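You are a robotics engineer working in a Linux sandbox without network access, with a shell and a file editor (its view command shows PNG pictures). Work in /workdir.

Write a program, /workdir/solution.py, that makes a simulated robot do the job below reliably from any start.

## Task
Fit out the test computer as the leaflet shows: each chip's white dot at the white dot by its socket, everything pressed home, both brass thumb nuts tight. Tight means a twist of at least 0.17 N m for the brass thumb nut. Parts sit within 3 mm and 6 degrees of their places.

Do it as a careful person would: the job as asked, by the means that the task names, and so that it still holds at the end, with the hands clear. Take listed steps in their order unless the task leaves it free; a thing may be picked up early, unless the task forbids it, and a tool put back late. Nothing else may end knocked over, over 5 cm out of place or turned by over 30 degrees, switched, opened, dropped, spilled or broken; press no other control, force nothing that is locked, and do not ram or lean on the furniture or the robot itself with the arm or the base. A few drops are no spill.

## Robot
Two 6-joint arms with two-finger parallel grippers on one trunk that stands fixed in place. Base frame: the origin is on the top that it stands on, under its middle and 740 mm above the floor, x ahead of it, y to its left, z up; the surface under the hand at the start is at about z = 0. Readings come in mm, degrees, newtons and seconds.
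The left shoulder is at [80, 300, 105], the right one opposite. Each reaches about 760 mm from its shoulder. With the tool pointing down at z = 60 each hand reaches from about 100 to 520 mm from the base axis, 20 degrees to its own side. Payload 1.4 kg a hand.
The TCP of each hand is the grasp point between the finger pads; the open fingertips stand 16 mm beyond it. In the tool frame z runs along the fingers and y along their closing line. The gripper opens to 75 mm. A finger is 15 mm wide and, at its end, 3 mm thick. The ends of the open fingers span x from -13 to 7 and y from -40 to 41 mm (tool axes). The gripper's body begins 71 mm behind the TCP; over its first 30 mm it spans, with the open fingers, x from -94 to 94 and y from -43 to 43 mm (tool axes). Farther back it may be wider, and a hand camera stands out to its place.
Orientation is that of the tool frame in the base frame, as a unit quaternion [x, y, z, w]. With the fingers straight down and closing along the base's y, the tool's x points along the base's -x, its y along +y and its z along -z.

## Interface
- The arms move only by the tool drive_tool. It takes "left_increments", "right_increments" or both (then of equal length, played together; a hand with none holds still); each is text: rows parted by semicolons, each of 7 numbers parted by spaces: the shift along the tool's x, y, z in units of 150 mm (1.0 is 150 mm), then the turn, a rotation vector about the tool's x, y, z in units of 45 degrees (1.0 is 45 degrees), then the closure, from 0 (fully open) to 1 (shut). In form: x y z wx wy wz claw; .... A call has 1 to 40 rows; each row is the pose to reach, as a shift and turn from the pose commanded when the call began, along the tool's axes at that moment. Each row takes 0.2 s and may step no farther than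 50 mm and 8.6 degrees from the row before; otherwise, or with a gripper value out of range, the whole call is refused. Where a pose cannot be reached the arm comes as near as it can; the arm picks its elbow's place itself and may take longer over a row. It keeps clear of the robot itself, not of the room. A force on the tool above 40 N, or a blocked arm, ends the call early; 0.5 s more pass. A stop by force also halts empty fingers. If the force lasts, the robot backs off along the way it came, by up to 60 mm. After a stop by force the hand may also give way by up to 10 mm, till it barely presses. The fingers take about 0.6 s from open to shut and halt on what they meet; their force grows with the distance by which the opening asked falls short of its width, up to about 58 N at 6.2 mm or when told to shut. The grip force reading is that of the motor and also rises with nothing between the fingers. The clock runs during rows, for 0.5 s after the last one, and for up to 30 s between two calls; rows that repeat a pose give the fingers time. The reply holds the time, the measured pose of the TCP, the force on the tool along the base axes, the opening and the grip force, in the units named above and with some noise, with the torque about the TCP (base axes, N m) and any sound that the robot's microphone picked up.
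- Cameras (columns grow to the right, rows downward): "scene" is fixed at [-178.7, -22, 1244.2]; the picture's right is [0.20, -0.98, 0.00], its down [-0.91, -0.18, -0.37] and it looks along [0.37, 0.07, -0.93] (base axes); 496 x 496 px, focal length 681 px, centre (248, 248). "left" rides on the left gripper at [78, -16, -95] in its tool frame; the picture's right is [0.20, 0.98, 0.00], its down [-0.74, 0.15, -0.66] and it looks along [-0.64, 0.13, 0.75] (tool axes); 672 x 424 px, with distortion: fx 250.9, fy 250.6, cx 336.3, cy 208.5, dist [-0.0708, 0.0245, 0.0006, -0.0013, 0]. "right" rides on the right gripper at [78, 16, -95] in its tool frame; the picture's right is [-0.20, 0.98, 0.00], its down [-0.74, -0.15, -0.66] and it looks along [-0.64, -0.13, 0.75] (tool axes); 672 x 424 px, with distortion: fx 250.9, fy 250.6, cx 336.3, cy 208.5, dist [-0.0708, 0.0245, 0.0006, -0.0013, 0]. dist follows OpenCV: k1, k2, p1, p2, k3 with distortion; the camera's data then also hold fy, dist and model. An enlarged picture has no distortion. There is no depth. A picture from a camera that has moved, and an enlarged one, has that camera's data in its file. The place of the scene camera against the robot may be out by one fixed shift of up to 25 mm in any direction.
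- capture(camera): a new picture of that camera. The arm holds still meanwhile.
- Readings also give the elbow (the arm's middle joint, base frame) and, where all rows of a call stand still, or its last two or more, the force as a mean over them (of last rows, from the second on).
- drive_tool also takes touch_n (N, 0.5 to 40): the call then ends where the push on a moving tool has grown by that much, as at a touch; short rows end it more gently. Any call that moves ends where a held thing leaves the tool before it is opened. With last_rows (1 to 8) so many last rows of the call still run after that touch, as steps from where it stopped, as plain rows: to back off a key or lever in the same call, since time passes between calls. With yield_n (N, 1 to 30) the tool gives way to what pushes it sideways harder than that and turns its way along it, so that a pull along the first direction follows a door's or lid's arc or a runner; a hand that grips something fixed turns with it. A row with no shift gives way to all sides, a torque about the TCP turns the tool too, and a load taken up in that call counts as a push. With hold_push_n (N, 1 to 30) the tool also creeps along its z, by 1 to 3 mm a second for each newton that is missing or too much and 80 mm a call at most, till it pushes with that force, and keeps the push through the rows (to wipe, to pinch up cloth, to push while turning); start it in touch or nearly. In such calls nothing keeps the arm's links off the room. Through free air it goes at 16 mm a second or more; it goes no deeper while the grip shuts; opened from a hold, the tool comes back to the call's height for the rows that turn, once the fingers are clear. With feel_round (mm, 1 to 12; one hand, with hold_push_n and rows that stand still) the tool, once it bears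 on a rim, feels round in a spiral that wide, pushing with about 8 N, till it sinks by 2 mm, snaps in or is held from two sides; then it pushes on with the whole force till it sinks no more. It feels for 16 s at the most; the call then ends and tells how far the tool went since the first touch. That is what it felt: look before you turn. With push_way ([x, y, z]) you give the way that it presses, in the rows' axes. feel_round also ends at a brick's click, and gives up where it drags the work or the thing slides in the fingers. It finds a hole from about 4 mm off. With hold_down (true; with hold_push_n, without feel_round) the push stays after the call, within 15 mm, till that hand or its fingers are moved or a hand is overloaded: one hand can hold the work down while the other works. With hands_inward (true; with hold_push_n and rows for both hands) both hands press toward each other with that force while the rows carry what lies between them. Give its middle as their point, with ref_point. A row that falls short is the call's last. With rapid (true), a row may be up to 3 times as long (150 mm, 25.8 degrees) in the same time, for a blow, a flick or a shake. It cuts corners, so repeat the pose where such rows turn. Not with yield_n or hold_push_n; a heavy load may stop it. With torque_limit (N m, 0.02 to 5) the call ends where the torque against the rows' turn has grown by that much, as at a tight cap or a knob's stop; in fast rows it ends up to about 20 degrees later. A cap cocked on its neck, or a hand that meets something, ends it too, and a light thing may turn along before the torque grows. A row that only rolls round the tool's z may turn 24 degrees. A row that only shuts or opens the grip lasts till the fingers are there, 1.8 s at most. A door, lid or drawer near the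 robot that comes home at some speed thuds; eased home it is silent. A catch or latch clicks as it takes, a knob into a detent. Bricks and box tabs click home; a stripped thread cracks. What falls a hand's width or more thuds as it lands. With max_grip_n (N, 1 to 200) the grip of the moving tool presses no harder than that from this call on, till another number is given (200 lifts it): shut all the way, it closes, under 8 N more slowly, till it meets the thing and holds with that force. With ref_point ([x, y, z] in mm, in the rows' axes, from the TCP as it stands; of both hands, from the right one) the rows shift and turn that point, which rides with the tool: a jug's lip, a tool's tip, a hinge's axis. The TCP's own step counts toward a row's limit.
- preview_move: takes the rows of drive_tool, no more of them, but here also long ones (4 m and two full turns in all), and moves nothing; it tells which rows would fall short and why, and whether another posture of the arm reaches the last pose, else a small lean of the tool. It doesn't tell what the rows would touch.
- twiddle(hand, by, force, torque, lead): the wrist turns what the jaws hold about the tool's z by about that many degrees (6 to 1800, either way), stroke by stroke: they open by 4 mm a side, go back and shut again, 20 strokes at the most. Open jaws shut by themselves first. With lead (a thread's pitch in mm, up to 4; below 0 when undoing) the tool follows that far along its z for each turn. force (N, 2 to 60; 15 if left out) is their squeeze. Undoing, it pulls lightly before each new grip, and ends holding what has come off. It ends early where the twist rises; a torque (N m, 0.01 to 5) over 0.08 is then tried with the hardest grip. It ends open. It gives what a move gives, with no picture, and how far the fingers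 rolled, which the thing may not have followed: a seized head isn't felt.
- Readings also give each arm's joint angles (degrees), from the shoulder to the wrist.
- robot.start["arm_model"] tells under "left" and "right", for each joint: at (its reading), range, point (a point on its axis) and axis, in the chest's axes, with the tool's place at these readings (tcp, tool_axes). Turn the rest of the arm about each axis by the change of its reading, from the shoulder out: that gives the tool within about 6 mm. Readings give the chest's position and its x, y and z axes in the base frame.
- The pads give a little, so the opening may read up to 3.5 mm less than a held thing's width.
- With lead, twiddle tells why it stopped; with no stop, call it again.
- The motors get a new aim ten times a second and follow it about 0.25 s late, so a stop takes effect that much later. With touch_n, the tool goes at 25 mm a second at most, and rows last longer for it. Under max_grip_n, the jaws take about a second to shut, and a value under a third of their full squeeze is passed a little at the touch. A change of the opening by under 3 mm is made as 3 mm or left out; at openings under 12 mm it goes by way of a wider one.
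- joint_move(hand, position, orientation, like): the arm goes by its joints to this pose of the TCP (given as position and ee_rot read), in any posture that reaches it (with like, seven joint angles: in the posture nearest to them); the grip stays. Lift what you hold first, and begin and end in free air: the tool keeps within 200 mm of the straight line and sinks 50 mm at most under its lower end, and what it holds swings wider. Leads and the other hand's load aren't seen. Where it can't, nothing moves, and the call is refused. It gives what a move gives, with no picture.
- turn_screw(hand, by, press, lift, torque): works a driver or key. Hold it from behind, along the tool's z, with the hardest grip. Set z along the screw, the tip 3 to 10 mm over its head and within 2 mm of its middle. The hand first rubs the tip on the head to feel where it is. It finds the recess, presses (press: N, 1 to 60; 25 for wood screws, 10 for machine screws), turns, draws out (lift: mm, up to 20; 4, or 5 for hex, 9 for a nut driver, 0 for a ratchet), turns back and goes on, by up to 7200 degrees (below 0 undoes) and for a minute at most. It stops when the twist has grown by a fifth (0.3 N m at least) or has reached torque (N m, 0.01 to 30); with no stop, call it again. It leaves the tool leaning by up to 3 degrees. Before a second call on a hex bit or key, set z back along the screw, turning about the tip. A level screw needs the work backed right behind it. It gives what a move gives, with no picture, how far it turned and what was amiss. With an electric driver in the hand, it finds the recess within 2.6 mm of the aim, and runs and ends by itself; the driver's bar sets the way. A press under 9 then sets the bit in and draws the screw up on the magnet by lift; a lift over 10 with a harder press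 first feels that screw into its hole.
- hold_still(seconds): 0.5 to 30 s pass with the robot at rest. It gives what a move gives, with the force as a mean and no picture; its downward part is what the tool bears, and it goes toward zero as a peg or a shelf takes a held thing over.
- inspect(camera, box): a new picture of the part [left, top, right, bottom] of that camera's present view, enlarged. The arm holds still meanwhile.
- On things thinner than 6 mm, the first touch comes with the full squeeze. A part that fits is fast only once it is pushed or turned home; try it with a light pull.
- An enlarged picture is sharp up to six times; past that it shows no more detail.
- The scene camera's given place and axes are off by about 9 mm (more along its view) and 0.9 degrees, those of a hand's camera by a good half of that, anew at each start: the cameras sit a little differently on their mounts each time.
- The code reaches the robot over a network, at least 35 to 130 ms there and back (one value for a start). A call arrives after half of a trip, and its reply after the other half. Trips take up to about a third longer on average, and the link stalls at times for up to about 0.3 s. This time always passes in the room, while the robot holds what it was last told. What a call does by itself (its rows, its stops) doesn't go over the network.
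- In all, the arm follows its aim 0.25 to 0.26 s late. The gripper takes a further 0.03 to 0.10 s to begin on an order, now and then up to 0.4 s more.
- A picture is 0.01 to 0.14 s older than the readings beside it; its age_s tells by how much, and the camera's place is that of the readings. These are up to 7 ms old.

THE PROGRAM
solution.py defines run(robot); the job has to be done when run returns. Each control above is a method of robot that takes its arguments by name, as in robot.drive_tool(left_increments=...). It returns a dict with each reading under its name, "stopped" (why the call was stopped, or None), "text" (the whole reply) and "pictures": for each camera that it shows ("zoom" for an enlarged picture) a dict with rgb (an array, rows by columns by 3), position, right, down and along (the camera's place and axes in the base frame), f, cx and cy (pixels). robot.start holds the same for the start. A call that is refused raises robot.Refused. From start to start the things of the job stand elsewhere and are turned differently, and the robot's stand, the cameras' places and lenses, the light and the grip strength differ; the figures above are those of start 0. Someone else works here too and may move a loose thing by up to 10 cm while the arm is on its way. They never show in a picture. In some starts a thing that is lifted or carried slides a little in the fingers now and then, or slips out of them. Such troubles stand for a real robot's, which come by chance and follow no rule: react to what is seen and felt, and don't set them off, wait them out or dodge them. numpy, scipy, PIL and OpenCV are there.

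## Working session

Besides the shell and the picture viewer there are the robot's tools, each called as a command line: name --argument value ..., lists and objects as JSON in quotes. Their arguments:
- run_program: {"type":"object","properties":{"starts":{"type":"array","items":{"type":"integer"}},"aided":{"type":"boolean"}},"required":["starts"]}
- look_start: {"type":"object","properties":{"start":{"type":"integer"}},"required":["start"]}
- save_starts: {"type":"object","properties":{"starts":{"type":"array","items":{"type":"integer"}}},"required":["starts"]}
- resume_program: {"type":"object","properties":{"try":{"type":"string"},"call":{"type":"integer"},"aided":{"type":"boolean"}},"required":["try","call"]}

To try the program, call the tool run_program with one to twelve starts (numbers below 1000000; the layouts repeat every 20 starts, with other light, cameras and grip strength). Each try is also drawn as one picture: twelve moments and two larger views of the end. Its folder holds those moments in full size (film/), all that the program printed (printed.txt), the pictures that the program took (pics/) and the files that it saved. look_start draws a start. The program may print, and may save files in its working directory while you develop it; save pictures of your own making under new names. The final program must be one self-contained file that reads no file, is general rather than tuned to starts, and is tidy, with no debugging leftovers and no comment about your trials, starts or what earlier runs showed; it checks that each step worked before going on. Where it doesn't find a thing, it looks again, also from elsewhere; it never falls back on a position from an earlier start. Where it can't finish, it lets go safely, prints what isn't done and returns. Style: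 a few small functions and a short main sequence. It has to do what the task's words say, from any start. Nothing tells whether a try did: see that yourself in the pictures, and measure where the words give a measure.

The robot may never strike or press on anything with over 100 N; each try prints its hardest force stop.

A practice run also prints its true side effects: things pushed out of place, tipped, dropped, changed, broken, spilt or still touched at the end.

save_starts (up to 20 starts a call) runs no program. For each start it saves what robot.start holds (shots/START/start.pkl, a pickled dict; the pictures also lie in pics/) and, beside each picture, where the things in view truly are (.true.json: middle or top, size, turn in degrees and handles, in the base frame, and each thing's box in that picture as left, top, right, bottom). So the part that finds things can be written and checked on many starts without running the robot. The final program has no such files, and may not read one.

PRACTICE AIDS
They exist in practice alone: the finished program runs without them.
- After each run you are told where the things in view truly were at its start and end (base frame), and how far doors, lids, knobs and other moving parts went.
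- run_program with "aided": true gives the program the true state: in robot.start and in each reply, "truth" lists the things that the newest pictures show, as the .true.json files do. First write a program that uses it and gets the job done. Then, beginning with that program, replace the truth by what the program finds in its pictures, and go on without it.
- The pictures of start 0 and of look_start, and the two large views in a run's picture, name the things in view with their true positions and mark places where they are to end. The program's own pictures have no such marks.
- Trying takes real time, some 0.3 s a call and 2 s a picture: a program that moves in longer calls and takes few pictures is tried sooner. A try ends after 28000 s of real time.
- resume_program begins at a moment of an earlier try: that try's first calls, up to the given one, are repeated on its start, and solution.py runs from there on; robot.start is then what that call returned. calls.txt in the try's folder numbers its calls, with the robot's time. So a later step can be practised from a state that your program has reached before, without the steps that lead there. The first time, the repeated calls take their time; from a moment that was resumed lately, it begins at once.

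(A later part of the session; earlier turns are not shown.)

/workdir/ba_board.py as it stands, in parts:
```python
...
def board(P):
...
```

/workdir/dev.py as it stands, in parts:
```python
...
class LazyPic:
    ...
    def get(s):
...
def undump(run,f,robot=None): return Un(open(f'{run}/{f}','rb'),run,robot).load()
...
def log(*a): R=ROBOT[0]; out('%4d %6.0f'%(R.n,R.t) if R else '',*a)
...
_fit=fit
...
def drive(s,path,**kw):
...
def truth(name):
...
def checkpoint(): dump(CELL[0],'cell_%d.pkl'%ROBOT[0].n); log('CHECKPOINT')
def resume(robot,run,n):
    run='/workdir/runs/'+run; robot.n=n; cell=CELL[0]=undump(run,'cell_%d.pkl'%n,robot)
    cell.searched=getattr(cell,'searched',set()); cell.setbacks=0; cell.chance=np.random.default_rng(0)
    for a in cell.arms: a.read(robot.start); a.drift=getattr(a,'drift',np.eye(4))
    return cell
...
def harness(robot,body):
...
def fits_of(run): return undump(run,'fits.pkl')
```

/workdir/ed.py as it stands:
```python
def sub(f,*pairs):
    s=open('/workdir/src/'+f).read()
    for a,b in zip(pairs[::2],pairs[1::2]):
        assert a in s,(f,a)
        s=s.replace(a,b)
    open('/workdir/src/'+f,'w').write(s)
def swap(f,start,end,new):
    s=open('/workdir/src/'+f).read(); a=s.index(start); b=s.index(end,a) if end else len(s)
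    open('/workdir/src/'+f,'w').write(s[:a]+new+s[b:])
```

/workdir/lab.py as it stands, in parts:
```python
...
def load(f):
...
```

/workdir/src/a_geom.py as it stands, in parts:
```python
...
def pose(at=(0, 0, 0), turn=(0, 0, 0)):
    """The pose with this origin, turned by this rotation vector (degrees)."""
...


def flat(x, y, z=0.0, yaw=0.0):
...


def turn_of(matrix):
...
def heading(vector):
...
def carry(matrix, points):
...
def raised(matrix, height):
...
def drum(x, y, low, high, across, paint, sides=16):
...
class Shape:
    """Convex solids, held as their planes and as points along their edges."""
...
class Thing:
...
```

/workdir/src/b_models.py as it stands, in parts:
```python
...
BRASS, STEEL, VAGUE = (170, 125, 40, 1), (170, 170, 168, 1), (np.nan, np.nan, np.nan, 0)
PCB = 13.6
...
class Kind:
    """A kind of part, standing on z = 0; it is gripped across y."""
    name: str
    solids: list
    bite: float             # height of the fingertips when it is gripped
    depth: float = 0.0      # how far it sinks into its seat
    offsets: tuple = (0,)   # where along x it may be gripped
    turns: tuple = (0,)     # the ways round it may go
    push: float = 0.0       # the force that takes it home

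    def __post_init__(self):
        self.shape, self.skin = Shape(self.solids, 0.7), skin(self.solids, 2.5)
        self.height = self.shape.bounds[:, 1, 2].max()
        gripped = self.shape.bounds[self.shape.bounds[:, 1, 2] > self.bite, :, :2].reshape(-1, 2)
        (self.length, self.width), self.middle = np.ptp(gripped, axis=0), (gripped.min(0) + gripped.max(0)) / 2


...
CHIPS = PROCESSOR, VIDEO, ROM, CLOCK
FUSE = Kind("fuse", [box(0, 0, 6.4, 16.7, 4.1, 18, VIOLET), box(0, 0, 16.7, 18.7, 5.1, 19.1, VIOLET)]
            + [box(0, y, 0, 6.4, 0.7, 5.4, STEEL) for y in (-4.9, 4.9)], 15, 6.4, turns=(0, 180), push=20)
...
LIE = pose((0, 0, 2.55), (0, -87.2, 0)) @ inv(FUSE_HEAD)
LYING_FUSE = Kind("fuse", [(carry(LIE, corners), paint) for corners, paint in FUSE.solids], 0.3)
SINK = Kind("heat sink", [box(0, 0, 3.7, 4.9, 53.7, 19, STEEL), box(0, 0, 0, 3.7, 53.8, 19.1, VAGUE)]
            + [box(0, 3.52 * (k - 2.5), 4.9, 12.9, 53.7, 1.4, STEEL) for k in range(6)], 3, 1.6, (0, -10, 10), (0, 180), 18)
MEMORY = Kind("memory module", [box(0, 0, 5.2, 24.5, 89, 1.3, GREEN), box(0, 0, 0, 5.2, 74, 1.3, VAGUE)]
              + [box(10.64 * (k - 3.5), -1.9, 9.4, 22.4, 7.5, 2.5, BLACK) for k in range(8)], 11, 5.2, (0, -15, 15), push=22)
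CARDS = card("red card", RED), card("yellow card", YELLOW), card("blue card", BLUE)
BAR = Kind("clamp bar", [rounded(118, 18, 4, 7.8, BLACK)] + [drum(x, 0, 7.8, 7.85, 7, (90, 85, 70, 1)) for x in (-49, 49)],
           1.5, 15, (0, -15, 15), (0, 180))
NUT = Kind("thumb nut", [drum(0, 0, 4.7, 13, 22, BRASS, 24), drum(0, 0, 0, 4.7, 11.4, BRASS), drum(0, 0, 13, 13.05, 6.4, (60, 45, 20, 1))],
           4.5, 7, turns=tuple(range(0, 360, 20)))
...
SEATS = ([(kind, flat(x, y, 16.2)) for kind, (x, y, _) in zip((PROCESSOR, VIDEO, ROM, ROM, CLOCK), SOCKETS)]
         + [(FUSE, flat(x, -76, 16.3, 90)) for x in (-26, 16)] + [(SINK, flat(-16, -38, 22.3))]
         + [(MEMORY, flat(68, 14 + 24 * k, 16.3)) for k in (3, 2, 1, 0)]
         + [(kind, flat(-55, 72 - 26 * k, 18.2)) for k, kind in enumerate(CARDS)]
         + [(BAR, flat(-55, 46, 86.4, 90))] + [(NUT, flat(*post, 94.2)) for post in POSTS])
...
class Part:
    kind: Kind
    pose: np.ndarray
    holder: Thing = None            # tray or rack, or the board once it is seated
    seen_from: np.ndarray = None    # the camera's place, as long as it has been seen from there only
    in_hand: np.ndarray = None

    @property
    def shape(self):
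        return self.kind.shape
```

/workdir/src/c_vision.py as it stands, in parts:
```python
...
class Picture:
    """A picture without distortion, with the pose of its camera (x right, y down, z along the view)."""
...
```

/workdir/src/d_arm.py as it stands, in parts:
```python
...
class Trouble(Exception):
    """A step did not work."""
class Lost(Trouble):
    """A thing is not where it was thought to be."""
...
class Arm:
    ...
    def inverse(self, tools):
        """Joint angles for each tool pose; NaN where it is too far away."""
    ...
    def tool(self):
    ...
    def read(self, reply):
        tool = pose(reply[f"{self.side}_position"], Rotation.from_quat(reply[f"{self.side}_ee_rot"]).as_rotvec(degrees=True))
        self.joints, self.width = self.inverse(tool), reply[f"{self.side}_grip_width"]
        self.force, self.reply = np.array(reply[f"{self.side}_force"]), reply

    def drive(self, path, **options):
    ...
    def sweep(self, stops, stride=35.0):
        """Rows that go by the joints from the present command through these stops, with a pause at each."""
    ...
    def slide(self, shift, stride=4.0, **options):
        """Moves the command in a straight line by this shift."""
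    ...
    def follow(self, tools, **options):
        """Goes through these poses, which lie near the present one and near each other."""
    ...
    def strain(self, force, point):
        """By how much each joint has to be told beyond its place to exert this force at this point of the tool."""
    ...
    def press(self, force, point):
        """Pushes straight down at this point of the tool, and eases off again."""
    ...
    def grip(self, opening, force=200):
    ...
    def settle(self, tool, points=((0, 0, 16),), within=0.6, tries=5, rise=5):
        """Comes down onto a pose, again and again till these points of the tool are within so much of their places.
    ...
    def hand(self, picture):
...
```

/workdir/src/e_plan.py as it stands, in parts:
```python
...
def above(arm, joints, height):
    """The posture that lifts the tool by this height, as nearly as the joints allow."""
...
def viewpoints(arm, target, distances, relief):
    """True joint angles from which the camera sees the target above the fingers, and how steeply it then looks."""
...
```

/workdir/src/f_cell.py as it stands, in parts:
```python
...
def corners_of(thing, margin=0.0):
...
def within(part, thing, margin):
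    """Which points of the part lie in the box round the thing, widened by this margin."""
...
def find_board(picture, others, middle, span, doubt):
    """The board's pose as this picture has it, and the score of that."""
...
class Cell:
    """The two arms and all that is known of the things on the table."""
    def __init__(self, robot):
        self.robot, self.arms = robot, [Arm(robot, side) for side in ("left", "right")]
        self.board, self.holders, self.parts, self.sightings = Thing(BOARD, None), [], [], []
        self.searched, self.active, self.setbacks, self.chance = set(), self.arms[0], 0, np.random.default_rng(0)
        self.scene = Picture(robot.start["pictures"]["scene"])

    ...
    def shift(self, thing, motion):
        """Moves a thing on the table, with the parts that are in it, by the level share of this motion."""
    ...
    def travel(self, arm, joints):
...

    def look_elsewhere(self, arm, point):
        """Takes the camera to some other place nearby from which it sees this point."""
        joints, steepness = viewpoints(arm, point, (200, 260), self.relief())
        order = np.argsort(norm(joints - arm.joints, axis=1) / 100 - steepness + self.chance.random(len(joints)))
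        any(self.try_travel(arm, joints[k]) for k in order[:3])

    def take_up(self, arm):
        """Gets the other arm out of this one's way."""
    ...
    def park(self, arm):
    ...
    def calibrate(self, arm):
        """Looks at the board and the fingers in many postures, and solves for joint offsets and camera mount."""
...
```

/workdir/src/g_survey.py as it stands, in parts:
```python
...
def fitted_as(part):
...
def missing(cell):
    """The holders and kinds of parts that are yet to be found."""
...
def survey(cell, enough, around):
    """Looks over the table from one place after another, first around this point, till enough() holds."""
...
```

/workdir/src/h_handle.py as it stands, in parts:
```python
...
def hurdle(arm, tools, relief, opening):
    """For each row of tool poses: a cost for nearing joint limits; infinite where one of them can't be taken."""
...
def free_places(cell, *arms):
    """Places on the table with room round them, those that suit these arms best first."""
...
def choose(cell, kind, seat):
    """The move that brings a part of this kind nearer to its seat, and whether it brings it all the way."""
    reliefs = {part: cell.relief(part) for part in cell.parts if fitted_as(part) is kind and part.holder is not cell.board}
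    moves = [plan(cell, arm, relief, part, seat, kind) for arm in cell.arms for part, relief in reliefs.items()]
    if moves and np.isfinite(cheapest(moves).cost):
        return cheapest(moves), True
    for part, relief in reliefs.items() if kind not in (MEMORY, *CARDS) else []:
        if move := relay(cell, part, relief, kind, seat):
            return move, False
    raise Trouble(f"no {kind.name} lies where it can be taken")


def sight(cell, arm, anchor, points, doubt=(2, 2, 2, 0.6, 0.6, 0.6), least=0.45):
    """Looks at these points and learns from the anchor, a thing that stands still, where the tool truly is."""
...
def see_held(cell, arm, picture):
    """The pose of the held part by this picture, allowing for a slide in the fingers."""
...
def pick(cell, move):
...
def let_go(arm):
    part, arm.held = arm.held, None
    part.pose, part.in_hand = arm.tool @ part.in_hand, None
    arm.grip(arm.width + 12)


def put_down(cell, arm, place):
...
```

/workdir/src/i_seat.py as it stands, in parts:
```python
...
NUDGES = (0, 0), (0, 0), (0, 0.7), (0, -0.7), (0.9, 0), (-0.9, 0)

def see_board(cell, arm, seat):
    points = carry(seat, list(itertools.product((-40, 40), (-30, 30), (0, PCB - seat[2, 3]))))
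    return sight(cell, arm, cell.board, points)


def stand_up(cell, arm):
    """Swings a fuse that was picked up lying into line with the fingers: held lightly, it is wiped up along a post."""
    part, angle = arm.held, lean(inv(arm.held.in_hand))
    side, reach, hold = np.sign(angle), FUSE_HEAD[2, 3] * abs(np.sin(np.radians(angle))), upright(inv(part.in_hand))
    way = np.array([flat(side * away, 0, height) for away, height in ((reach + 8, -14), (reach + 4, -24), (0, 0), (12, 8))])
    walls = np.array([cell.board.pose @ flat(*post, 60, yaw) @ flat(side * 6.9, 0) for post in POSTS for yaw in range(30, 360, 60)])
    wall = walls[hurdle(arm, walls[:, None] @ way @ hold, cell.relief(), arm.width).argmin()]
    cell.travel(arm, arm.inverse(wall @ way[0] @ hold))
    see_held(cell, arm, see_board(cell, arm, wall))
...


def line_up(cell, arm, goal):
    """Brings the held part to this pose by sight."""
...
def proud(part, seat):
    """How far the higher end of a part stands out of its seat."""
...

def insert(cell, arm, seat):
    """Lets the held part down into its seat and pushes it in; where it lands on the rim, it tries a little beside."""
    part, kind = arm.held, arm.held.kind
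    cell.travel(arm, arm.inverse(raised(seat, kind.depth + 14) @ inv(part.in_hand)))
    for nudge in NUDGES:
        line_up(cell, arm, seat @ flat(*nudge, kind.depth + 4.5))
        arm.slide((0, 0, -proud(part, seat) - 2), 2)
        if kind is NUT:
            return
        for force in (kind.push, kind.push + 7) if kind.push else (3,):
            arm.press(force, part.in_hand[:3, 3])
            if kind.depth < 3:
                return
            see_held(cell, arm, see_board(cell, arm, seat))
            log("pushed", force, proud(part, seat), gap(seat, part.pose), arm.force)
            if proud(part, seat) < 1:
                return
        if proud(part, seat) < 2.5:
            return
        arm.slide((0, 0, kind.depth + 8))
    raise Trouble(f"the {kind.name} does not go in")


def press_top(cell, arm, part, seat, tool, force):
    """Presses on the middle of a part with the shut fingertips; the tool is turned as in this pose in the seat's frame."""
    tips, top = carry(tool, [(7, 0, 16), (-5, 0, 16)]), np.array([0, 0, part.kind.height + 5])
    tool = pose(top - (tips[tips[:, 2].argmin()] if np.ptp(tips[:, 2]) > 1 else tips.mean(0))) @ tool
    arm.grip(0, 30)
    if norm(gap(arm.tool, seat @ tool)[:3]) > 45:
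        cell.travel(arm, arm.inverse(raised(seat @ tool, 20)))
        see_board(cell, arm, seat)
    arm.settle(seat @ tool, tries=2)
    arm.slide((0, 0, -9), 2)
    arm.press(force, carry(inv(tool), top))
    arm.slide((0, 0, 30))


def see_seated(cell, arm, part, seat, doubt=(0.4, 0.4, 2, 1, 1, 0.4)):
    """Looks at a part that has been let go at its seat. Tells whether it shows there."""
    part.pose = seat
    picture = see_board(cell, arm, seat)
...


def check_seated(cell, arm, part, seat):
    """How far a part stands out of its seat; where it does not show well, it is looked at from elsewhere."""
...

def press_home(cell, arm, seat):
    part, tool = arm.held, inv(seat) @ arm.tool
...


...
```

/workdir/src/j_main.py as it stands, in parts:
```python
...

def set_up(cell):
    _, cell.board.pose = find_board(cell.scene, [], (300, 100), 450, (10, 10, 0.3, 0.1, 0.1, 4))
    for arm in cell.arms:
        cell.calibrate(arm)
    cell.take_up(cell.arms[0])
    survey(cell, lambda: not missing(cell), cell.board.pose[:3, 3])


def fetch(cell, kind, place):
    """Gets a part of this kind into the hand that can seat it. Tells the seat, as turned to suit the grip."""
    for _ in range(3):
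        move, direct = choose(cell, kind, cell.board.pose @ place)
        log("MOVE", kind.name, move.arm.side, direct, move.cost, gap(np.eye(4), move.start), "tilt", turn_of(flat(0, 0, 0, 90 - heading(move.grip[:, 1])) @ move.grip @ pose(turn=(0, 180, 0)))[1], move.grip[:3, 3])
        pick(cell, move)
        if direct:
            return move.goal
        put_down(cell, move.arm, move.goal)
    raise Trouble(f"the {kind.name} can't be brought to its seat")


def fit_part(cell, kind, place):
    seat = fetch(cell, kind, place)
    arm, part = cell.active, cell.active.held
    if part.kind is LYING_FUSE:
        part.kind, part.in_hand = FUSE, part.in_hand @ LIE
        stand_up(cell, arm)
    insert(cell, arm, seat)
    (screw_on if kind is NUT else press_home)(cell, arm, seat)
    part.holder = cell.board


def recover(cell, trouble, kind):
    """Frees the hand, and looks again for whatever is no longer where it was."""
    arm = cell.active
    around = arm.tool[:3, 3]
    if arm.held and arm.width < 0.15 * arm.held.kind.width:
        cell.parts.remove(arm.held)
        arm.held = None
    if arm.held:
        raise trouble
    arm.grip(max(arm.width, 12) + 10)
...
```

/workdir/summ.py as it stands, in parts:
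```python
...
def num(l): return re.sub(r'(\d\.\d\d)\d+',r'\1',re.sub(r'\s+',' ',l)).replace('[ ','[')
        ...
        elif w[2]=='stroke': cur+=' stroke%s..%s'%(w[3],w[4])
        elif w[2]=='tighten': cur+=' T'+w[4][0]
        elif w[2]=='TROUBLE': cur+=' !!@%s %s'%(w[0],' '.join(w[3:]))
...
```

View /workdir/v/a.png

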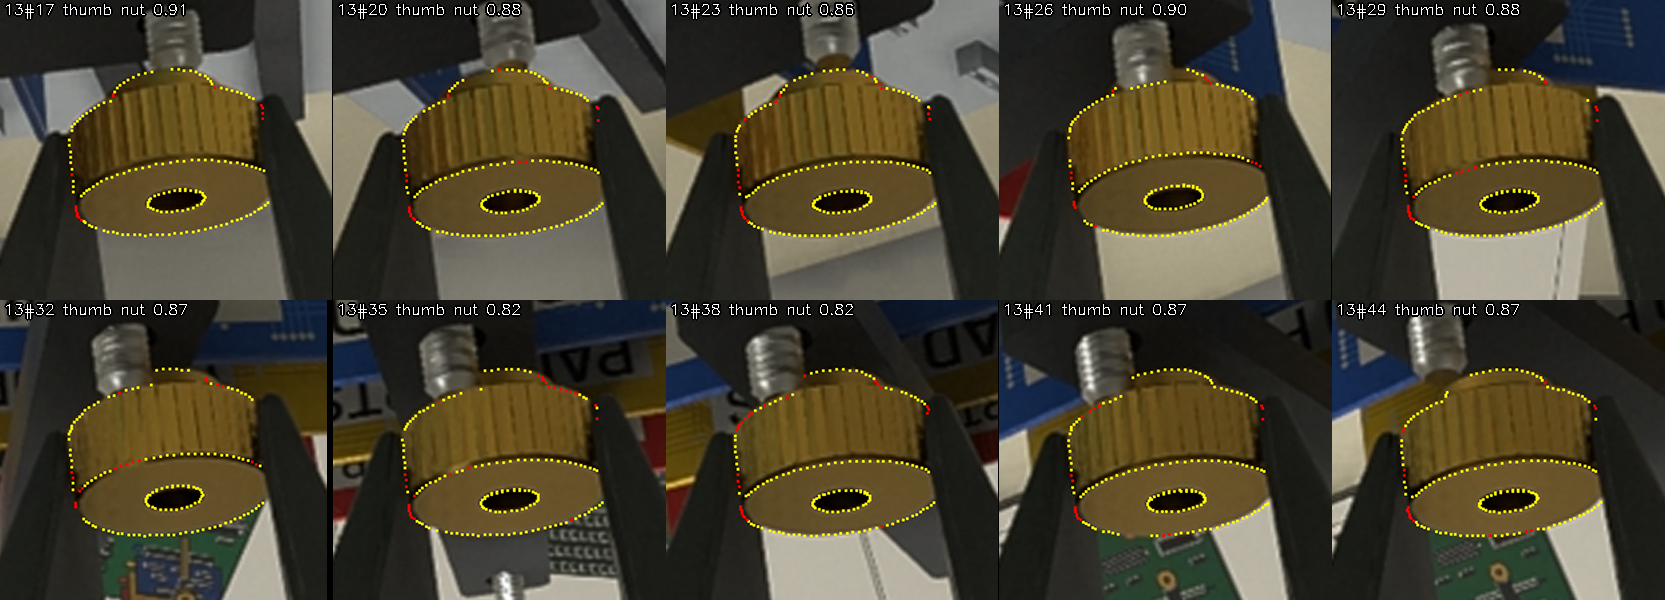

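```bash
cd /workdir; python - <<'E'
import json,glob
for f in sorted(glob.glob('shots/0/pics/*.true.json'))[:3]:
    d=json.load(open(f))
    L=d if isinstance(d,list) else d.get('things',d)
    for t in L:
        if 'nut' in t['name']: print(t)
E
cat > t33.py <<'E'
from dev import *
from dev import _fit
F=fits_of('runs/049_start13')
def nutshape(D=22,d=11.4,h1=4.7,h2=13,hole=6.4,sides=24):
    return Shape([drum(0,0,h1,h2,D,BRASS,sides),drum(0,0,0,h1,d,BRASS),drum(0,0,h2,h2+.05,hole,(60,45,20,1))],.7)
for i,d in enumerate(F):
    if d['by']=='see_seated' and 'nut' in d['name'] and d['score']>.6:
        p=d['pic'].get(); T=d['things'][0].pose
        r=[]
        for D in (22,22.4):
            f=_fit(p,[Thing(nutshape(D),T)],d['others'],(4,4,4,.3,.3,.1),None,6,.95)
            g=gap(T,f.motion@T)[:3]; ray=T[:3,3]-p.pose[:3,3]; ray[2]=0; ray/=norm(ray)
            r.append('%.2f along %.2f across %.2f z %.2f'%(f.score,g@ray,np.cross(ray,g)[2],(f.motion@T)[2,3]))
        print(i,r)
E
python t33.py
```

```text
81 ['0.92 along -1.63 across -0.61 z 99.97', '0.92 along -0.06 across -0.60 z 99.19']
83 ['0.87 along -1.69 across -0.64 z 99.54', '0.89 along -0.92 across -0.74 z 99.13']
85 ['0.95 along -1.57 across -0.64 z 98.99', '0.95 along -0.73 across -0.72 z 98.57']
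87 ['0.92 along -1.26 across -0.61 z 98.41', '0.94 along 0.25 across -0.60 z 97.65']
89 ['0.87 along -1.69 across -0.61 z 98.15', '0.89 along -0.22 across -0.65 z 97.43']
91 ['0.88 along -1.78 across -0.67 z 97.81', '0.88 along -0.32 across -0.66 z 97.09']
93 ['0.94 along -2.10 across -0.68 z 97.43', '0.96 along -0.79 across -0.68 z 96.76']
95 ['0.90 along -1.30 across -0.62 z 96.54', '0.94 along 0.27 across -0.61 z 95.75']
97 ['0.91 along -1.18 across -0.63 z 96.06', '0.87 along 0.04 across -0.65 z 95.45']
99 ['0.89 along -1.46 across -0.64 z 95.76', '0.93 along -0.49 across -0.69 z 95.22']
101 ['0.92 along -1.75 across -0.56 z 95.44', '0.92 along -0.52 across -0.57 z 94.81']
103 ['0.92 along -1.64 across -0.61 z 95.00', '0.90 along -0.92 across -0.71 z 94.61']
105 ['0.89 along -1.69 across -0.65 z 94.58', '0.85 along -0.87 across -0.72 z 94.16']
```

```bash
cd /workdir; python - <<'E'
from ed import *
sub('b_models.py','drum(0, 0, 4.7, 13, 22, BRASS, 24)','drum(0, 0, 4.7, 13, 22.4, BRASS, 24)')
E
cat > solution.py <<'E'
import sys; sys.path.insert(0,'/workdir')
from dev import *
def body(robot):
    cell=resume(robot,'049_start13',857)
    kind,place=SEATS[17]
    seat=fetch(cell,kind,place); arm=cell.active; nut=arm.held
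    cell.travel(arm, arm.inverse(raised(seat, kind.depth + 14) @ inv(nut.in_hand)))
    def look(tag):
        p=see_board(cell,arm,seat); see_held(cell,arm,p); log('EXP',tag,gap(seat,nut.pose),'inhand',gap(arm.tool@nut.in_hand,nut.pose)[:3],arm.force,arm.reply[arm.side+'_wrist_torque'],truth('nut')); return p
    for turn in (0,0,7,15,30,45):
        line_up(cell, arm, seat @ flat(0,0, kind.depth + 3.5))
        rest=arm.inverse(arm.told); here=arm.tool
        load=arm.strain((0,0,-4),nut.in_hand[:3,3])
        def path(yaws,dz): return [rest+load+arm.aim(seat@flat(0,0,dz,y)@inv(seat)@here)-arm.aim(here) for y in yaws]
        arm.drive(arm.sweep(path([0],-proud(nut,seat)+7),2))
        p=look('down')
        ray=nut.pose[:3,3]-p.pose[:3,3]; nut.pose=pose(ray*(gap(seat,nut.pose)[2]-7)/-ray[2])@nut.pose
        log('EXP corrected',gap(seat,nut.pose)); nut.in_hand=inv(arm.tool)@nut.pose
        if turn:
            arm.drive(arm.sweep(path([-turn],-3.5),3)); look(('turned',turn))
        arm.slide((0,0,20)); look('pull')
        if gap(seat,nut.pose)[2]<8.5: break
def run(robot): harness(robot,body)
E
```

```text
(no output)
```

resume_program --try "runs/049_start13" --call 857 --aided true

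```text
start 13: the program ran to its end; ended at 1794 s after 24 calls; force stops 0; side effects: pc nut is still touched; picture: runs/051_start13/film.png
truly, at the start (base frame, mm): card clamp bar middle [467.0, 111.0, 4.0], turned 20.0 degrees; processor chip middle [244.0, 211.0, 16.0], turned -86.0 degrees; video chip middle [331.0, 257.0, 16.0], turned 94.0 degrees; test rom chip middle [239.0, 284.0, 16.0], turned 94.0 degrees; test rom chip middle [285.0, 280.0, 16.0], turned -86.0 degrees; clock chip middle [289.0, 212.0, 18.0], turned -86.0 degrees; heat sink middle [474.0, 253.0, 6.0], turned -95.0 degrees; blade fuse middle [256.0, 391.0, 3.0], turned -31.0 degrees; blade fuse middle [164.0, 208.0, 3.0], turned -29.0 degrees; memory module middle [159.0, -190.0, 20.0], turned -86.0 degrees; memory module middle [187.0, -188.0, 20.0], turned -86.0 degrees; memory module middle [215.0, -186.0, 20.0], turned -86.0 degrees; memory module middle [242.0, -184.0, 20.0], turned -86.0 degrees; blue plug-in card middle [312.0, -179.0, 41.0], turned -86.0 degrees; yellow plug-in card middle [346.0, -177.0, 41.0], turned -86.0 degrees; red plug-in card middle [278.0, -181.0, 41.0], turned -86.0 degrees
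truly, at the end (base frame, mm): card clamp bar middle [362.0, 85.0, 91.0], turned 89.0 degrees; processor chip middle [277.0, 118.0, 20.0], turned -90.0 degrees; video chip middle [277.0, 46.0, 20.0], turned -90.0 degrees; test rom chip middle [277.0, -67.0, 20.0], turned -90.0 degrees; test rom chip middle [277.0, -16.0, 20.0], turned -90.0 degrees; clock chip middle [237.0, 122.0, 23.0], turned -90.0 degrees; heat sink middle [277.0, 46.0, 29.0], turned 90.0 degrees; blade fuse middle [239.0, 14.0, 27.0], turned -90.0 degrees; blade fuse middle [239.0, 56.0, 27.0], turned 90.0 degrees; memory module middle [328.0, -38.0, 29.0], turned -90.0 degrees; memory module middle [352.0, -38.0, 29.0], turned -90.0 degrees; memory module middle [376.0, -38.0, 29.0], turned -90.0 degrees; memory module middle [400.0, -38.0, 29.0], turned -90.0 degrees; blue plug-in card middle [334.0, 85.0, 52.0], turned -90.0 degrees; yellow plug-in card middle [360.0, 85.0, 52.0], turned -90.0 degrees; red plug-in card middle [386.0, 85.0, 52.0], turned -90.0 degrees
calls 881 robot s 1794 real 22 (in calls 18) cpu 4
```

```bash
cd /workdir; grep -E "EXP|miss|gripped" runs/051_start13/log.txt | sed 's/  */ /g' | cut -c1-260
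```

```text
 868 1773 gripped [ 0.78 -0. 1.66 -0. -0.27 -0. ] 21.3
 871 1778 miss [ 2.71 -0.12 -8.03 0.64 0.33 0.2 ] in hand [-0.43 -0.34 -0.19 0.08 -0.37 -0.05]
 874 1783 miss [ 1.74 -1.13 -0.87 0.23 -0.22 -0.3 ] in hand [-0.47 -0.15 0.21 -0.04 -0.12 -0.09]
 877 1788 miss [-0.24 -0.08 -0.34 -0.01 -0.04 0.1 ] in hand [-0.68 -0.16 0.2 -0.05 -0.22 -0.19]
 879 1792 EXP down [-0. -0.25 5.98 0.34 -0.12 0.39] inhand [ 0.53 -0.39 -0.85] [1.9 1.8 4.5] [0.01, -0.03, 0.07] []
 879 1792 EXP corrected [ 0.44 -2.23 7. 0.34 -0.12 0.39]
 881 1794 EXP pull [ 0.23 -3.72 7.44 -1.47 0.49 0.31] inhand [-1.02 -0.21 0.16] [-2.3 -1.8 -2.8] [0.09, -0.05, 0.06] []
```

```bash
cd /workdir; awk '$1>=835 && $1<=858' runs/049_start13/log.txt | grep -v "fit#"| sed 's/  */ /g' | cut -c1-420; python - <<'E'
import glob,pickle
for s in range(20):
    d=pickle.load(open(f'shots/{s}/start.pkl','rb'))
    if s==0: print(d.keys()); print(d['text'][:1500])
E
```

```text
 837 1716 tighten 37.5 False 20.9 [0.02, 0.13, 0.09] [ 1.96 0.99 0.37 -0.02 -0.92 0.47] [([410.0, 85.0, 102.0], [95.0, 108.0], 64.0, 0)]
 838 1718 tighten 15.0 False 20.9 [-0.22, 0.03, 0.01] [ 1.6 -0.5 0.27 -0.01 -1.03 0.89] [([410.0, 85.0, 102.0], [95.0, 108.0], 43.0, 0)]
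 839 1720 tighten -7.5 False 20.9 [-0.13, 0.19, 0.0] [ 1.91 -0.52 0.11 -0.31 -0.77 0.83] [([410.0, 85.0, 101.0], [95.0, 108.0], 20.0, 0)]
 840 1722 tighten -30.0 False 20.5 [-0.31, -0.02, 0.04] [ 2.05 -0.86 0.02 -0.59 -0.49 1.06] [([410.0, 85.0, 101.0], [95.0, 108.0], -2.0, 0)]
 841 1724 tighten -52.5 False 20.5 [-0.28, 0.07, 0.02] [ 2.23 -1.14 -0.45 -0.77 -0.45 1.09] [([410.0, 85.0, 101.0], [95.0, 108.0], -23.0, 0)]
 842 1726 tighten -75.0 False 20.5 [-0.16, 0.22, 0.04] [ 1.72 -1.26 -0.53 -0.79 -0.46 1.26] [([410.0, 85.0, 101.0], [95.0, 108.0], -45.0, 0)]
 843 1728 tighten -97.5 False 20.5 [-0.12, 0.31, 0.03] [ 0.86 -1.51 -1.06 -0.59 -0.33 0.9 ] [([410.0, 85.0, 101.0], [95.0, 108.0], -68.0, 0)]
 846 1736 seen at seat 0.7724217535634941 -0.42225498745312373 [ 0.26 -0.36 -0.44 0.02 0.08 0. ]
 849 1743 tighten 37.5 False 20.9 [-0.16, 0.04, 0.02] [ 1.5 0.44 -1.08 0.25 -0.62 0.57] [([410.0, 85.0, 101.0], [95.0, 108.0], -90.0, 0)]
 850 1745 tighten 15.0 False 20.9 [-0.13, 0.06, 0.05] [ 1.83 0.24 -0.86 0.18 -0.68 0.6 ] [([410.0, 85.0, 101.0], [95.0, 108.0], -112.0, 0)]
 851 1747 tighten -7.5 False 20.9 [-0.26, -0.19, 0.07] [ 2.07 -0.28 -1.12 -0.06 -0.44 1.01] [([410.0, 85.0, 101.0], [95.0, 108.0], -134.0, 0)]
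 852 1749 tighten -30.0 False 20.9 [-0.14, 0.28, 0.12] [ 1.83 -0.65 -1.32 -0.33 -0.45 1.49] [([410.0, 85.0, 101.0], [94.0, 107.0], -156.0, 0)]
 853 1751 tighten -52.5 False 20.5 [-0.18, 0.08, 0.23] [ 1.9 -0.77 -1.72 -0.2 -0.54 1.9 ] [([410.0, 85.0, 101.0], [94.0, 107.0], -170.0, 0)]
 854 1753 REPLY drive_tool {'torque_limit': 0.25} | stopped in row 5 (left hand): the torque grew by the amount asked; the commanded pose is now the measured one | left joints allow a turn about the tool's z of: [70.0, -170.0]
 854 1753 tighten -75.0 True 20.5 [-0.01, 0.3, -0.19] [ 1.89 -0.28 -1.41 -0.46 -0.21 13.47] [([410.0, 85.0, 101.0], [94.0, 107.0], -179.0, 0)]
 857 1759 CHECKPOINT
 857 1759 STEP 17 thumb nut
 857 1759 MOVE thumb nut right True 3.8740589901727267 [ 418.52 -164.28 -0.22 0.15 0.06 42.63] tilt -29.999999999999996 [-1.94 0. 21.86]
dict_keys(['stopped', 'text', 't', 'left_position', 'left_ee_rot', 'left_force', 'left_wrist_torque', 'left_grip_width', 'left_grasp_force', 'left_joint angles', 'left_elbow', 'right_position', 'right_ee_rot', 'right_force', 'right_wrist_torque', 'right_grip_width', 'right_grasp_force', 'right_joint angles', 'right_elbow', 'chest position', 'chest axes', 'pictures', 'arm_model'])
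t: 0.0
left_position: [396.3, 296.7, 117.1]
left_ee_rot: [0.0, 1.0, -0.002, -0.008]
left_force: [-0.4, 0.4, 0.1]
left_wrist_torque: [0.02, -0.01, 0.02]
left_grip_width: 74.9
left_grasp_force: 0.1
left_joint angles: [0.4, 25.2, 0.0, 75.7, 80.1, 89.8, 0.4]
left_elbow: [192.1, 299.0, 344.1]
right_position: [396.5, -296.5, 121.9]
right_ee_rot: [0.0, 1.0, 0.003, -0.014]
right_force: [0.1, -0.4, 0.4]
right_wrist_torque: [0.04, -0.01, 0.03]
right_grip_width: 74.9
right_grasp_force: 0.1
right_joint angles: [0.4, 25.9, 0.0, 73.7, 82.0, 89.7, 0.4]
right_elbow: [194.9, -299.0, 342.0]
chest position: [-0.0, 0.1, 105.0]
chest axes: [[1.0, 0.0, 0.0], [0.0, 1.0, 0.0], [0.0, 0.0, 1.0]]
```

```bash
cd /workdir; grep -h "out of reach" runs/*/log.txt | grep REPLY | cut -c1-520 | sort | uniq | shuf -n 6 --random-source=dev.py; cat feas.py; cat ed.py
```

```text
  69    162   REPLY drive_tool {} | None | left hand out of reach, approached as far as the arm can: row 17 (row 17: the arm would meet the other arm; short by 3.0 mm and 1.0 degrees) / left joints allow a turn about the tool's z of: [50.0, 0.0]
 343    630   REPLY drive_tool {} | None | left hand out of reach, approached as far as the arm can: row 1 (row 1: the arm would meet the robot's body; short by 9.0 mm and 1.0 degrees) / left joints allow a turn about the tool's z of: [0.0, -80.0]
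 304    598   REPLY drive_tool {} | None | left hand out of reach, approached as far as the arm can: row 1 (row 1: the arm would meet the robot's body; short by 3.0 mm and 1.0 degrees) / left joints allow a turn about the tool's z of: [120.0, -130.0]
1120   2479   REPLY drive_tool {} | None | left hand out of reach, approached as far as the arm can: row 7 (row 7: joint 4 at its end (1 is at the shoulder); short by 6.0 mm and 0.0 degrees) / left joints allow a turn about the tool's z of: [10.0, 0.0]
 345    632   REPLY drive_tool {} | None | left hand out of reach, approached as far as the arm can: row 2 (row 2: the arm would meet the robot's body; short by 7.0 mm and 2.0 degrees) / left joints allow a turn about the tool's z of: [0.0, -80.0]
 310    609   REPLY drive_tool {} | None | left hand out of reach, approached as far as the arm can: row 6 (row 6: the arm would meet the robot's body; short by 4.0 mm and 7.0 degrees) / left joints allow a turn about the tool's z of: [0.0, -130.0]
from dev import *
import sys
G['log']=lambda *a:None
def tilt(move): return turn_of(flat(0,0,0,90-heading(move.grip[:,1]))@move.grip@pose(turn=(0,180,0)))[1]
for run in sorted(sum([glob.glob(f'runs/{a}') for a in sys.argv[1:]],[])):
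    f=sorted(glob.glob(run+'/cell_*.pkl'),key=lambda f:int(f.split('_')[-1][:-4]))
    cell=undump(run,os.path.basename(f[1 if '040' in run else 0])); o=[]; t=time.time(); cell.active=cell.arms[0]
    for kind,place in SEATS[:int(os.environ.get('N',18))]:
        seat=cell.board.pose@place; s=kind.name[:3]+':'
        try:
            for k in range(3):
                move,direct=choose(cell,kind,seat); s+=f"{move.arm.side[0]}{move.cost:.0f}/{tilt(move):.0f}{'*' if abs(move.grip[1,1])<.99 else ''}"
                if direct: break
                s+='>'; move.part.pose=move.goal; move.part.holder=None
            p=move.part; p.kind=kind; p.pose=move.goal; p.holder=cell.board
        except (Trouble,ValueError) as e: s+='FAIL'
        o.append(s)
    print(run[5:],' '.join(o),'%.0fs'%(time.time()-t),flush=True)
def sub(f,*pairs):
    s=open('/workdir/src/'+f).read()
    for a,b in zip(pairs[::2],pairs[1::2]):
        assert a in s,(f,a)
        s=s.replace(a,b)
    open('/workdir/src/'+f,'w').write(s)
def swap(f,start,end,new):
    s=open('/workdir/src/'+f).read(); a=s.index(start); b=s.index(end,a) if end else len(s)
    open('/workdir/src/'+f,'w').write(s[:a]+new+s[b:])
```

```bash
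cd /workdir; grep "out of reach" runs/*/log.txt | grep REPLY | sed 's/REPLY.*as the arm can//' | cut -c1-200 | head -20; grep -A3 -B1 "^1120 " runs/049_start13/calls.txt | cut -c1-200; ls runs/049_start13/pics | head -5; python - <<'E'
from dev import *
D=undump('runs/049_start13','drives.pkl')
for d in D:
    if 1118<=d['n']<=1122: print(d['n'],d['told'],d['joints'],d['ok'])
E
```

```text
runs/012_start6/log.txt:  58    124   : row 9 (row 9: the arm would meet the robot's body; short by 4.0 mm and 6.0 degrees) / left joints allow a turn about the tool's z of: [90.0, 0.0]
runs/021_start6/log.txt:  69    162   : row 17 (row 17: the arm would meet the other arm; short by 3.0 mm and 1.0 degrees) / left joints allow a turn about the tool's z of: [50.0, 0.0]
runs/022_start6/log.txt: 136    268   : row 15 (row 15: the arm would meet the other arm; short by 8.0 mm and 2.0 degrees) / left joints allow a turn about the tool's z of: [60.0, 0.0]
runs/034_start6/log.txt: 119    248   : row 7 (row 7: joint 4 at its end (1 is at the shoulder); short by 5.0 mm and 0.0 degrees) / left joints allow a turn about the tool's z of: [10.0, -80.0]
runs/044_start14/log.txt: 303    597   : row 1 (row 1: the arm would meet the robot's body; short by 3.0 mm and 0.0 degrees) / left joints allow a turn about the tool's z of: [120.0, -130.0]
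runs/044_start14/log.txt: 304    598   : row 1 (row 1: the arm would meet the robot's body; short by 3.0 mm and 1.0 degrees) / left joints allow a turn about the tool's z of: [120.0, -130.0]
runs/044_start14/log.txt: 305    599   : row 1 (row 1: the arm would meet the robot's body; short by 4.0 mm and 1.0 degrees) / left joints allow a turn about the tool's z of: [120.0, -130.0]
runs/044_start14/log.txt: 310    609   : row 6 (row 6: the arm would meet the robot's body; short by 4.0 mm and 7.0 degrees) / left joints allow a turn about the tool's z of: [0.0, -130.0]
runs/044_start17/log.txt: 342    630   : row 5 (row 5: the arm would meet the robot's body; short by 7.0 mm and 1.0 degrees) / left joints allow a turn about the tool's z of: [0.0, -80.0]
runs/044_start17/log.txt: 343    630   : row 1 (row 1: the arm would meet the robot's body; short by 9.0 mm and 1.0 degrees) / left joints allow a turn about the tool's z of: [0.0, -80.0]
runs/044_start17/log.txt: 345    632   : row 2 (row 2: the arm would meet the robot's body; short by 7.0 mm and 2.0 degrees) / left joints allow a turn about the tool's z of: [0.0, -80.0]
runs/044_start17/log.txt: 350    636   : row 2 (row 2: the arm would meet the robot's body; short by 6.0 mm and 9.0 degrees) / left joints allow a turn about the tool's z of: [0.0, -80.0]
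runs/049_start13/log.txt:1120   2479   : row 7 (row 7: joint 4 at its end (1 is at the shoulder); short by 6.0 mm and 0.0 degrees) / left joints allow a turn about the tool's z of: [10.0, 0.0]
1119 2477.2 s drive_tool
1120 2479.3 s drive_tool
1121 2481.6 s drive_tool
1122 2481.7 s inspect
1123 2482.4 s inspect
1005_zoom.json
1005_zoom.png
1012_zoom.json
1012_zoom.png
1019_zoom.json
1119 [  59.91   24.33   60.74   82.57  111.05 -105.69] [  59.94   25.13   60.09   82.92  111.35 -104.54] True
1120 [  59.78   26.66   52.77   88.27  111.16 -104.98] [  59.78   26.66   52.77   88.27  111.16 -104.98] False
1121 [  79.91   -0.67   90.74   82.57  111.05 -105.69] [  79.92   -0.94   91.38   82.07  111.29 -105.93] True
```

```bash
cd /workdir; python - <<'E'
from ed import *
sub('b_models.py','''    in_hand: np.ndarray = None
''','''    in_hand: np.ndarray = None
    grip: np.ndarray = None         # the tool's pose on it when it was last let go
''')
sub('d_arm.py','''        self.force, self.reply = np.array(reply[f"{self.side}_force"]), reply''',
'''        self.force, self.reply = np.array(reply[f"{self.side}_force"]), reply
        self.twist = reply[f"{self.side}_wrist_torque"][2]''')
sub('h_handle.py','''    part.pose, part.in_hand = arm.tool @ part.in_hand, None
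''','''    part.pose, part.grip, part.in_hand = arm.tool @ part.in_hand, inv(part.in_hand), None
''',
'''    reliefs = {part: cell.relief(part) for part in cell.parts if fitted_as(part) is kind and part.holder is not cell.board}
''','''    parts = [part for part in cell.parts if fitted_as(part) is kind and part.holder is not cell.board]
    reliefs = {part: cell.relief(part) for part in [part for part in parts if within(part, Thing(kind.shape, seat), 2).any()] or parts}
''')
swap('i_seat.py','def see_board','def stand_up','''def see_board(cell, arm, seat):
    """An enlarged picture of a seat; where the board does not show well in it, a wider one."""
    def around(span):
        return carry(seat, list(itertools.product((-span, span), (10 - span, span - 10), (0, PCB - seat[2, 3]))))

    with contextlib.suppress(Lost):
        return sight(cell, arm, cell.board, around(40))
    sight(cell, arm, cell.board, around(120), (12, 12, 3, 1, 1, 4))
    return sight(cell, arm, cell.board, around(40), least=0.3)


''')
swap('i_seat.py','def insert','def press_top','''def insert(cell, arm, seat):
    """Lets the held part down into its seat and pushes it in; where it lands on the rim, it tries a little beside."""
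    part, kind = arm.held, arm.held.kind
    for nudge in NUDGES:
        line_up(cell, arm, seat @ flat(*nudge, kind.depth + 4.5))
        arm.slide((0, 0, -proud(part, seat) - 2), 2)
        for force in (kind.push, kind.push + 7) if kind.push else (3,):
            arm.press(force, part.in_hand[:3, 3])
            if kind.depth < 3:
                return
            see_held(cell, arm, see_board(cell, arm, seat))
            log("pushed", force, proud(part, seat), gap(seat, part.pose), arm.force)
            if proud(part, seat) < kind.home:
                return
        if proud(part, seat) < 2.5:
            return
        arm.slide((0, 0, kind.depth + 8))
    raise Trouble(f"the {kind.name} does not go in")


def start_nut(cell, arm, seat):
    """Presses the held nut onto its stud, till it stays there under a light pull, and gives it a first turn.

    Where it only stood on the stud, its height in the picture tells how far along the line of sight it truly is."""
    nut = arm.held
    for nudge in NUDGES:
        line_up(cell, arm, seat @ flat(*nudge, NUT.depth + 3.5))
        arm.slide((0, 0, NUT.depth - 3 - proud(nut, seat)), 2)
        arm.press(4, nut.in_hand[:3, 3])
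        picture = see_board(cell, arm, seat)
        see_held(cell, arm, picture)
        touch, ray = proud(nut, seat), nut.pose[:3, 3] - picture.pose[:3, 3]
        log("pushed", 4, touch, gap(seat, nut.pose), truth("nut"))
        arm.slide((0, 0, 14))
        see_held(cell, arm, see_board(cell, arm, seat))
        log("pushed", -4, proud(nut, seat), gap(seat, nut.pose), truth("nut"))
        if proud(nut, seat) < touch + 3:
            arm.follow([seat @ flat(0, 0, 2, yaw) @ inv(nut.in_hand) for yaw in np.arange(0, -91, -7.5)])
            return
        nut.in_hand = inv(arm.tool) @ pose(ray / -ray[2] * np.clip(touch - NUT.depth, -1.5, 1.5)) @ nut.pose
    raise Trouble("the thumb nut does not take")


''')
swap('i_seat.py','def press_top','def see_seated','''def press_top(cell, arm, part, seat, force):
    """Presses on the middle of a part with the shut fingertips."""
    tips, top = carry(part.grip, [(7, 0, 16), (-5, 0, 16)]), np.array([0, 0, part.kind.height + 5])
    tool = pose(top - (tips[tips[:, 2].argmin()] if np.ptp(tips[:, 2]) > 1 else tips.mean(0))) @ part.grip
    arm.grip(0, 30)
    if norm(gap(arm.tool, seat @ tool)[:3]) > 45:
        cell.travel(arm, arm.inverse(raised(seat @ tool, 20)))
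        see_board(cell, arm, seat)
    arm.settle(seat @ tool, tries=2)
    arm.slide((0, 0, -9), 2)
    arm.press(force, carry(inv(tool), top))
    arm.slide((0, 0, 30))


''')
swap('i_seat.py','def press_home',None,'''def press_home(cell, arm, part, seat):
    arm.slide((0, 0, 25))
    height = check_seated(cell, arm, part, seat)
    for force in (29, 33) if part.kind in (*CHIPS, SINK) else ():
        press_top(cell, arm, part, seat, force)
        height = check_seated(cell, arm, part, seat)
        if height < 0.6:
            break
    if height > part.kind.home:
        raise Trouble(f"the {part.kind.name} is not home")


def tighten(arm, tools, idle):
    """Turns through these poses with the full grip, a little at a time. Tells whether the twist has risen enough."""
    arm.grip(0)
    twists = []
    for first in range(0, len(tools) - 2, 2):
        arm.follow(tools[first:first + 3])
        twists.append(arm.twist - idle)
        log("tighten", first, twists[-1] > 0.24, idle, twists[-1], arm.width, arm.reply[arm.side + "_grasp_force"], gap(tools[first + 2], arm.tool), truth("nut"))
        if twists[-1] > 0.24 or sum(twist > 0.17 for twist in twists) > 3:
            return arm.width > 0.8 * NUT.width
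    return False


def screw_on(cell, arm, nut, seat):
    """Runs a nut that is on its stud down with light strokes, and tightens it."""
    def tools(angles, height):
        return np.array([seat @ flat(0, 0, height, yaw) @ nut.grip for yaw in angles])

    yaws, heights, idle, tight = np.arange(-202.5, 203, 7.5), [NUT.depth - 1.5], [], False
    free = np.isfinite(hurdle(arm, np.stack([tools(yaws, 0), tools(yaws, 8)], 1), cell.relief(nut), NUT.width + 11))
    stroke = yaws[(yaws > yaws[~free & (yaws < -90)].max(initial=-999)) & (yaws < yaws[~free & (yaws > 0)].min(initial=999))]
    log("stroke", stroke[0], stroke[-1])
    while not tight:
        if len(idle) > 4000 / np.ptp(stroke):
            raise Trouble("the thumb nut does not get tight")
        arm.follow(tools(stroke, heights[-1]))
        if not see_seated(cell, arm, nut, raised(seat, heights[-1]), (0.3, 0.3, 1.5, 0.3, 0.3, 0.1)):
            raise Lost(nut)
        heights.append(max(proud(nut, seat), 0))
        arm.settle(tools(stroke[-1:], heights[-1])[0], tries=2)
        if len(idle) < 2 or 0.7 < heights[-1] < heights[-4:][0] - 0.4:
            arm.grip(0, 15)
            arm.follow(tools(stroke[::-1], heights[-1] - 4))
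            log("ran", heights[-1], arm.width, arm.twist, truth("nut"))
        else:
            tight = tighten(arm, tools(stroke[::-1], heights[-1] - 4), np.median(idle))
        idle.append(arm.twist)
        arm.grip(NUT.width + 11)
    arm.slide((0, 0, 25))
''')
sub('b_models.py','''    push: float = 0.0       # the force that takes it home
''','''    push: float = 0.0       # the force that takes it home
    home: float = 1.0       # how far it may then seem to stand out
''','1.5, 15, (0, -15, 15), (0, 180))','1.5, 15, (0, -15, 15), (0, 180), home=4)')
swap('j_main.py','def set_up',None,'''def set_up(cell):
    score, cell.board.pose = find_board(cell.scene, [], (300, 100), 450, (10, 10, 0.3, 0.1, 0.1, 4))
    if score < 0.2:
        cell.scene = Picture(cell.robot.capture(camera="scene")["pictures"]["scene"])
        score, cell.board.pose = find_board(cell.scene, [], (300, 100), 450, (10, 10, 0.3, 0.1, 0.1, 4))
    if cell.board.pose is None:
        raise Trouble("the board is not in sight")
    for arm in cell.arms:
        cell.calibrate(arm)
    cell.take_up(cell.arms[0])
    survey(cell, lambda: not missing(cell), cell.board.pose[:3, 3])


def fetch(cell, kind, place):
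    """Gets a part of this kind into the hand that can seat it. Tells its place, as turned to suit the grip."""
    for _ in range(4):
        move, direct = choose(cell, kind, cell.board.pose @ place)
        log("MOVE", kind.name, move.arm.side, direct, move.cost, gap(np.eye(4), move.start), "tilt", turn_of(flat(0, 0, 0, 90 - heading(move.grip[:, 1])) @ move.grip @ pose(turn=(0, 180, 0)))[1], move.grip[:3, 3])
        pick(cell, move)
        if not direct:
            put_down(cell, move.arm, move.goal)
            continue
        if move.part.kind is LYING_FUSE:
            move.part.kind, move.part.in_hand = FUSE, move.part.in_hand @ LIE
            stand_up(cell, move.arm)
        return inv(cell.board.pose) @ move.goal
    raise Trouble(f"the {kind.name} can't be brought to its seat")


def fit_part(cell, kind, place):
    """Fits one part, or goes on with the one that is in the hand."""
    if not cell.active.held:
        cell.bound_for = fetch(cell, kind, place)
    arm, part, seat = cell.active, cell.active.held, cell.board.pose @ cell.bound_for
    cell.travel(arm, arm.inverse(raised(seat, kind.depth + 14) @ inv(part.in_hand)))
    (start_nut if kind is NUT else insert)(cell, arm, seat)
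    let_go(arm)
    (screw_on if kind is NUT else press_home)(cell, arm, part, seat)
    part.holder = cell.board


def set_aside(cell, arm):
    """Puts the held part down on the table. One that can't stand there is forgotten."""
    part, relief = arm.held, cell.relief()
    places = np.array([flat(*place, yaw) for place in free_places(cell, arm)[:12] for yaw in range(0, 360, 30)])
    costs = hurdle(arm, np.array([raised(places, height) for height in (0, 14)]).swapaxes(0, 1) @ inv(part.in_hand), relief, arm.width + 12)
    put_down(cell, arm, places[costs.argmin()])
    if part.kind in (FUSE, MEMORY, *CARDS):
        cell.parts.remove(part)


def find_board_again(cell, arm):
    for _ in range(6):
        cell.look_elsewhere(arm, cell.board.pose[:3, 3], (300, 380))
        picture = arm.look(corners_of(cell.board, 120))
        score, place = find_board(picture, arm.hand(picture), cell.board.pose[:2, 3], 220, (4, 4, 2, 0.6, 0.6, 4))
        if score > 0.45:
            cell.shift(cell.board, place @ inv(cell.board.pose))
            return
    raise Trouble("the board is not in sight")


def recover(cell, trouble):
    """Backs off, frees the hand unless it is worth another try, and looks for whatever is no longer where it was."""
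    arm, gone = cell.active, getattr(trouble, "thing", None)
    around = arm.tool[:3, 3]
    if arm.held and arm.width < 0.15 * arm.held.kind.width:
        gone, arm.held = arm.held, None
    if not arm.held:
        arm.grip(max(arm.width, 12) + 10)
    arm.drive(arm.sweep([above(arm, arm.joints, 25)], 4))
    if gone is cell.board:
        return find_board_again(cell, arm)
    if arm.held and arm.held.kind in (MEMORY, *CARDS):
        return
    if arm.held:
        set_aside(cell, arm)
    cell.parts = [part for part in cell.parts if gone is None or gone not in (part, part.holder)]
    cell.holders = [holder for holder in cell.holders if holder is not gone]
    survey(cell, lambda: not missing(cell), around)


def do_step(cell, kind, place):
    for cell.setbacks in range(6):
        try:
            return fit_part(cell, kind, place)
        except (Trouble, cell.robot.Refused) as trouble:
            log("TROUBLE", repr(trouble)[:80])
            with contextlib.suppress(Trouble, cell.robot.Refused):
                recover(cell, trouble)
    raise Trouble(f"the {kind.name} can't be fitted")


def stand_back(cell):
    arm = cell.active
    with contextlib.suppress(Trouble, cell.robot.Refused):
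        if arm.held:
            set_aside(cell, arm)
    with contextlib.suppress(Trouble, cell.robot.Refused):
        arm.grip(max(arm.width, 30))
        cell.park(arm)


def run(robot):
    cell, left = Cell(robot), list(SEATS)
    try:
        set_up(cell)
        while left:
            do_step(cell, *left[0])
            left.pop(0)
        print("Done: every part is home and both thumb nuts are tight.")
    except (Trouble, robot.Refused) as trouble:
        print(f"Stopped: {trouble}. Not fitted: {', '.join(kind.name for kind, _ in left)}.")
    if cell.board.pose is not None:
        stand_back(cell)
''')
sub('f_cell.py','def look_elsewhere(self, arm, point):','def look_elsewhere(self, arm, point, distances=(200, 260)):','viewpoints(arm, point, (200, 260), self.relief())','viewpoints(arm, point, distances, self.relief())',
'''        self.scene = Picture(robot.start["pictures"]["scene"])''','''        self.scene, self.bound_for = Picture(robot.start["pictures"]["scene"]), None''')
E
cat > old/sol_full.py <<'E'
import sys; sys.path.insert(0,'/workdir')
from dev import *
RESUME=None
def body(robot):
    if RESUME: cell=resume(robot,*RESUME)
    else: cell=Cell(robot); set_up(cell); checkpoint()
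    done=sum(p.holder is cell.board for p in cell.parts)
    try:
        for k,(kind,place) in list(enumerate(SEATS))[done:]:
            log('STEP',k,kind.name); do_step(cell,kind,place); checkpoint(); done=k+1
    except Trouble as e: print('stopped',e); log('STOPPED',e)
    finally: print('steps done',done)
    stand_back(cell)
def run(robot): harness(robot,body)
E
sed -i 's/cell.setbacks=0; cell.chance/cell.bound_for=None; cell.setbacks=0; cell.chance/' dev.py
sed -i "s/elif w\[2\]=='tighten': cur+=' T'+w\[4\]\[0\]/elif w[2]=='tighten': cur+=' T%.2f'%float(w[6])/" summ.py
./res.sh 049_start13 857; python -c "import dev"
```

```text
(no output)
```

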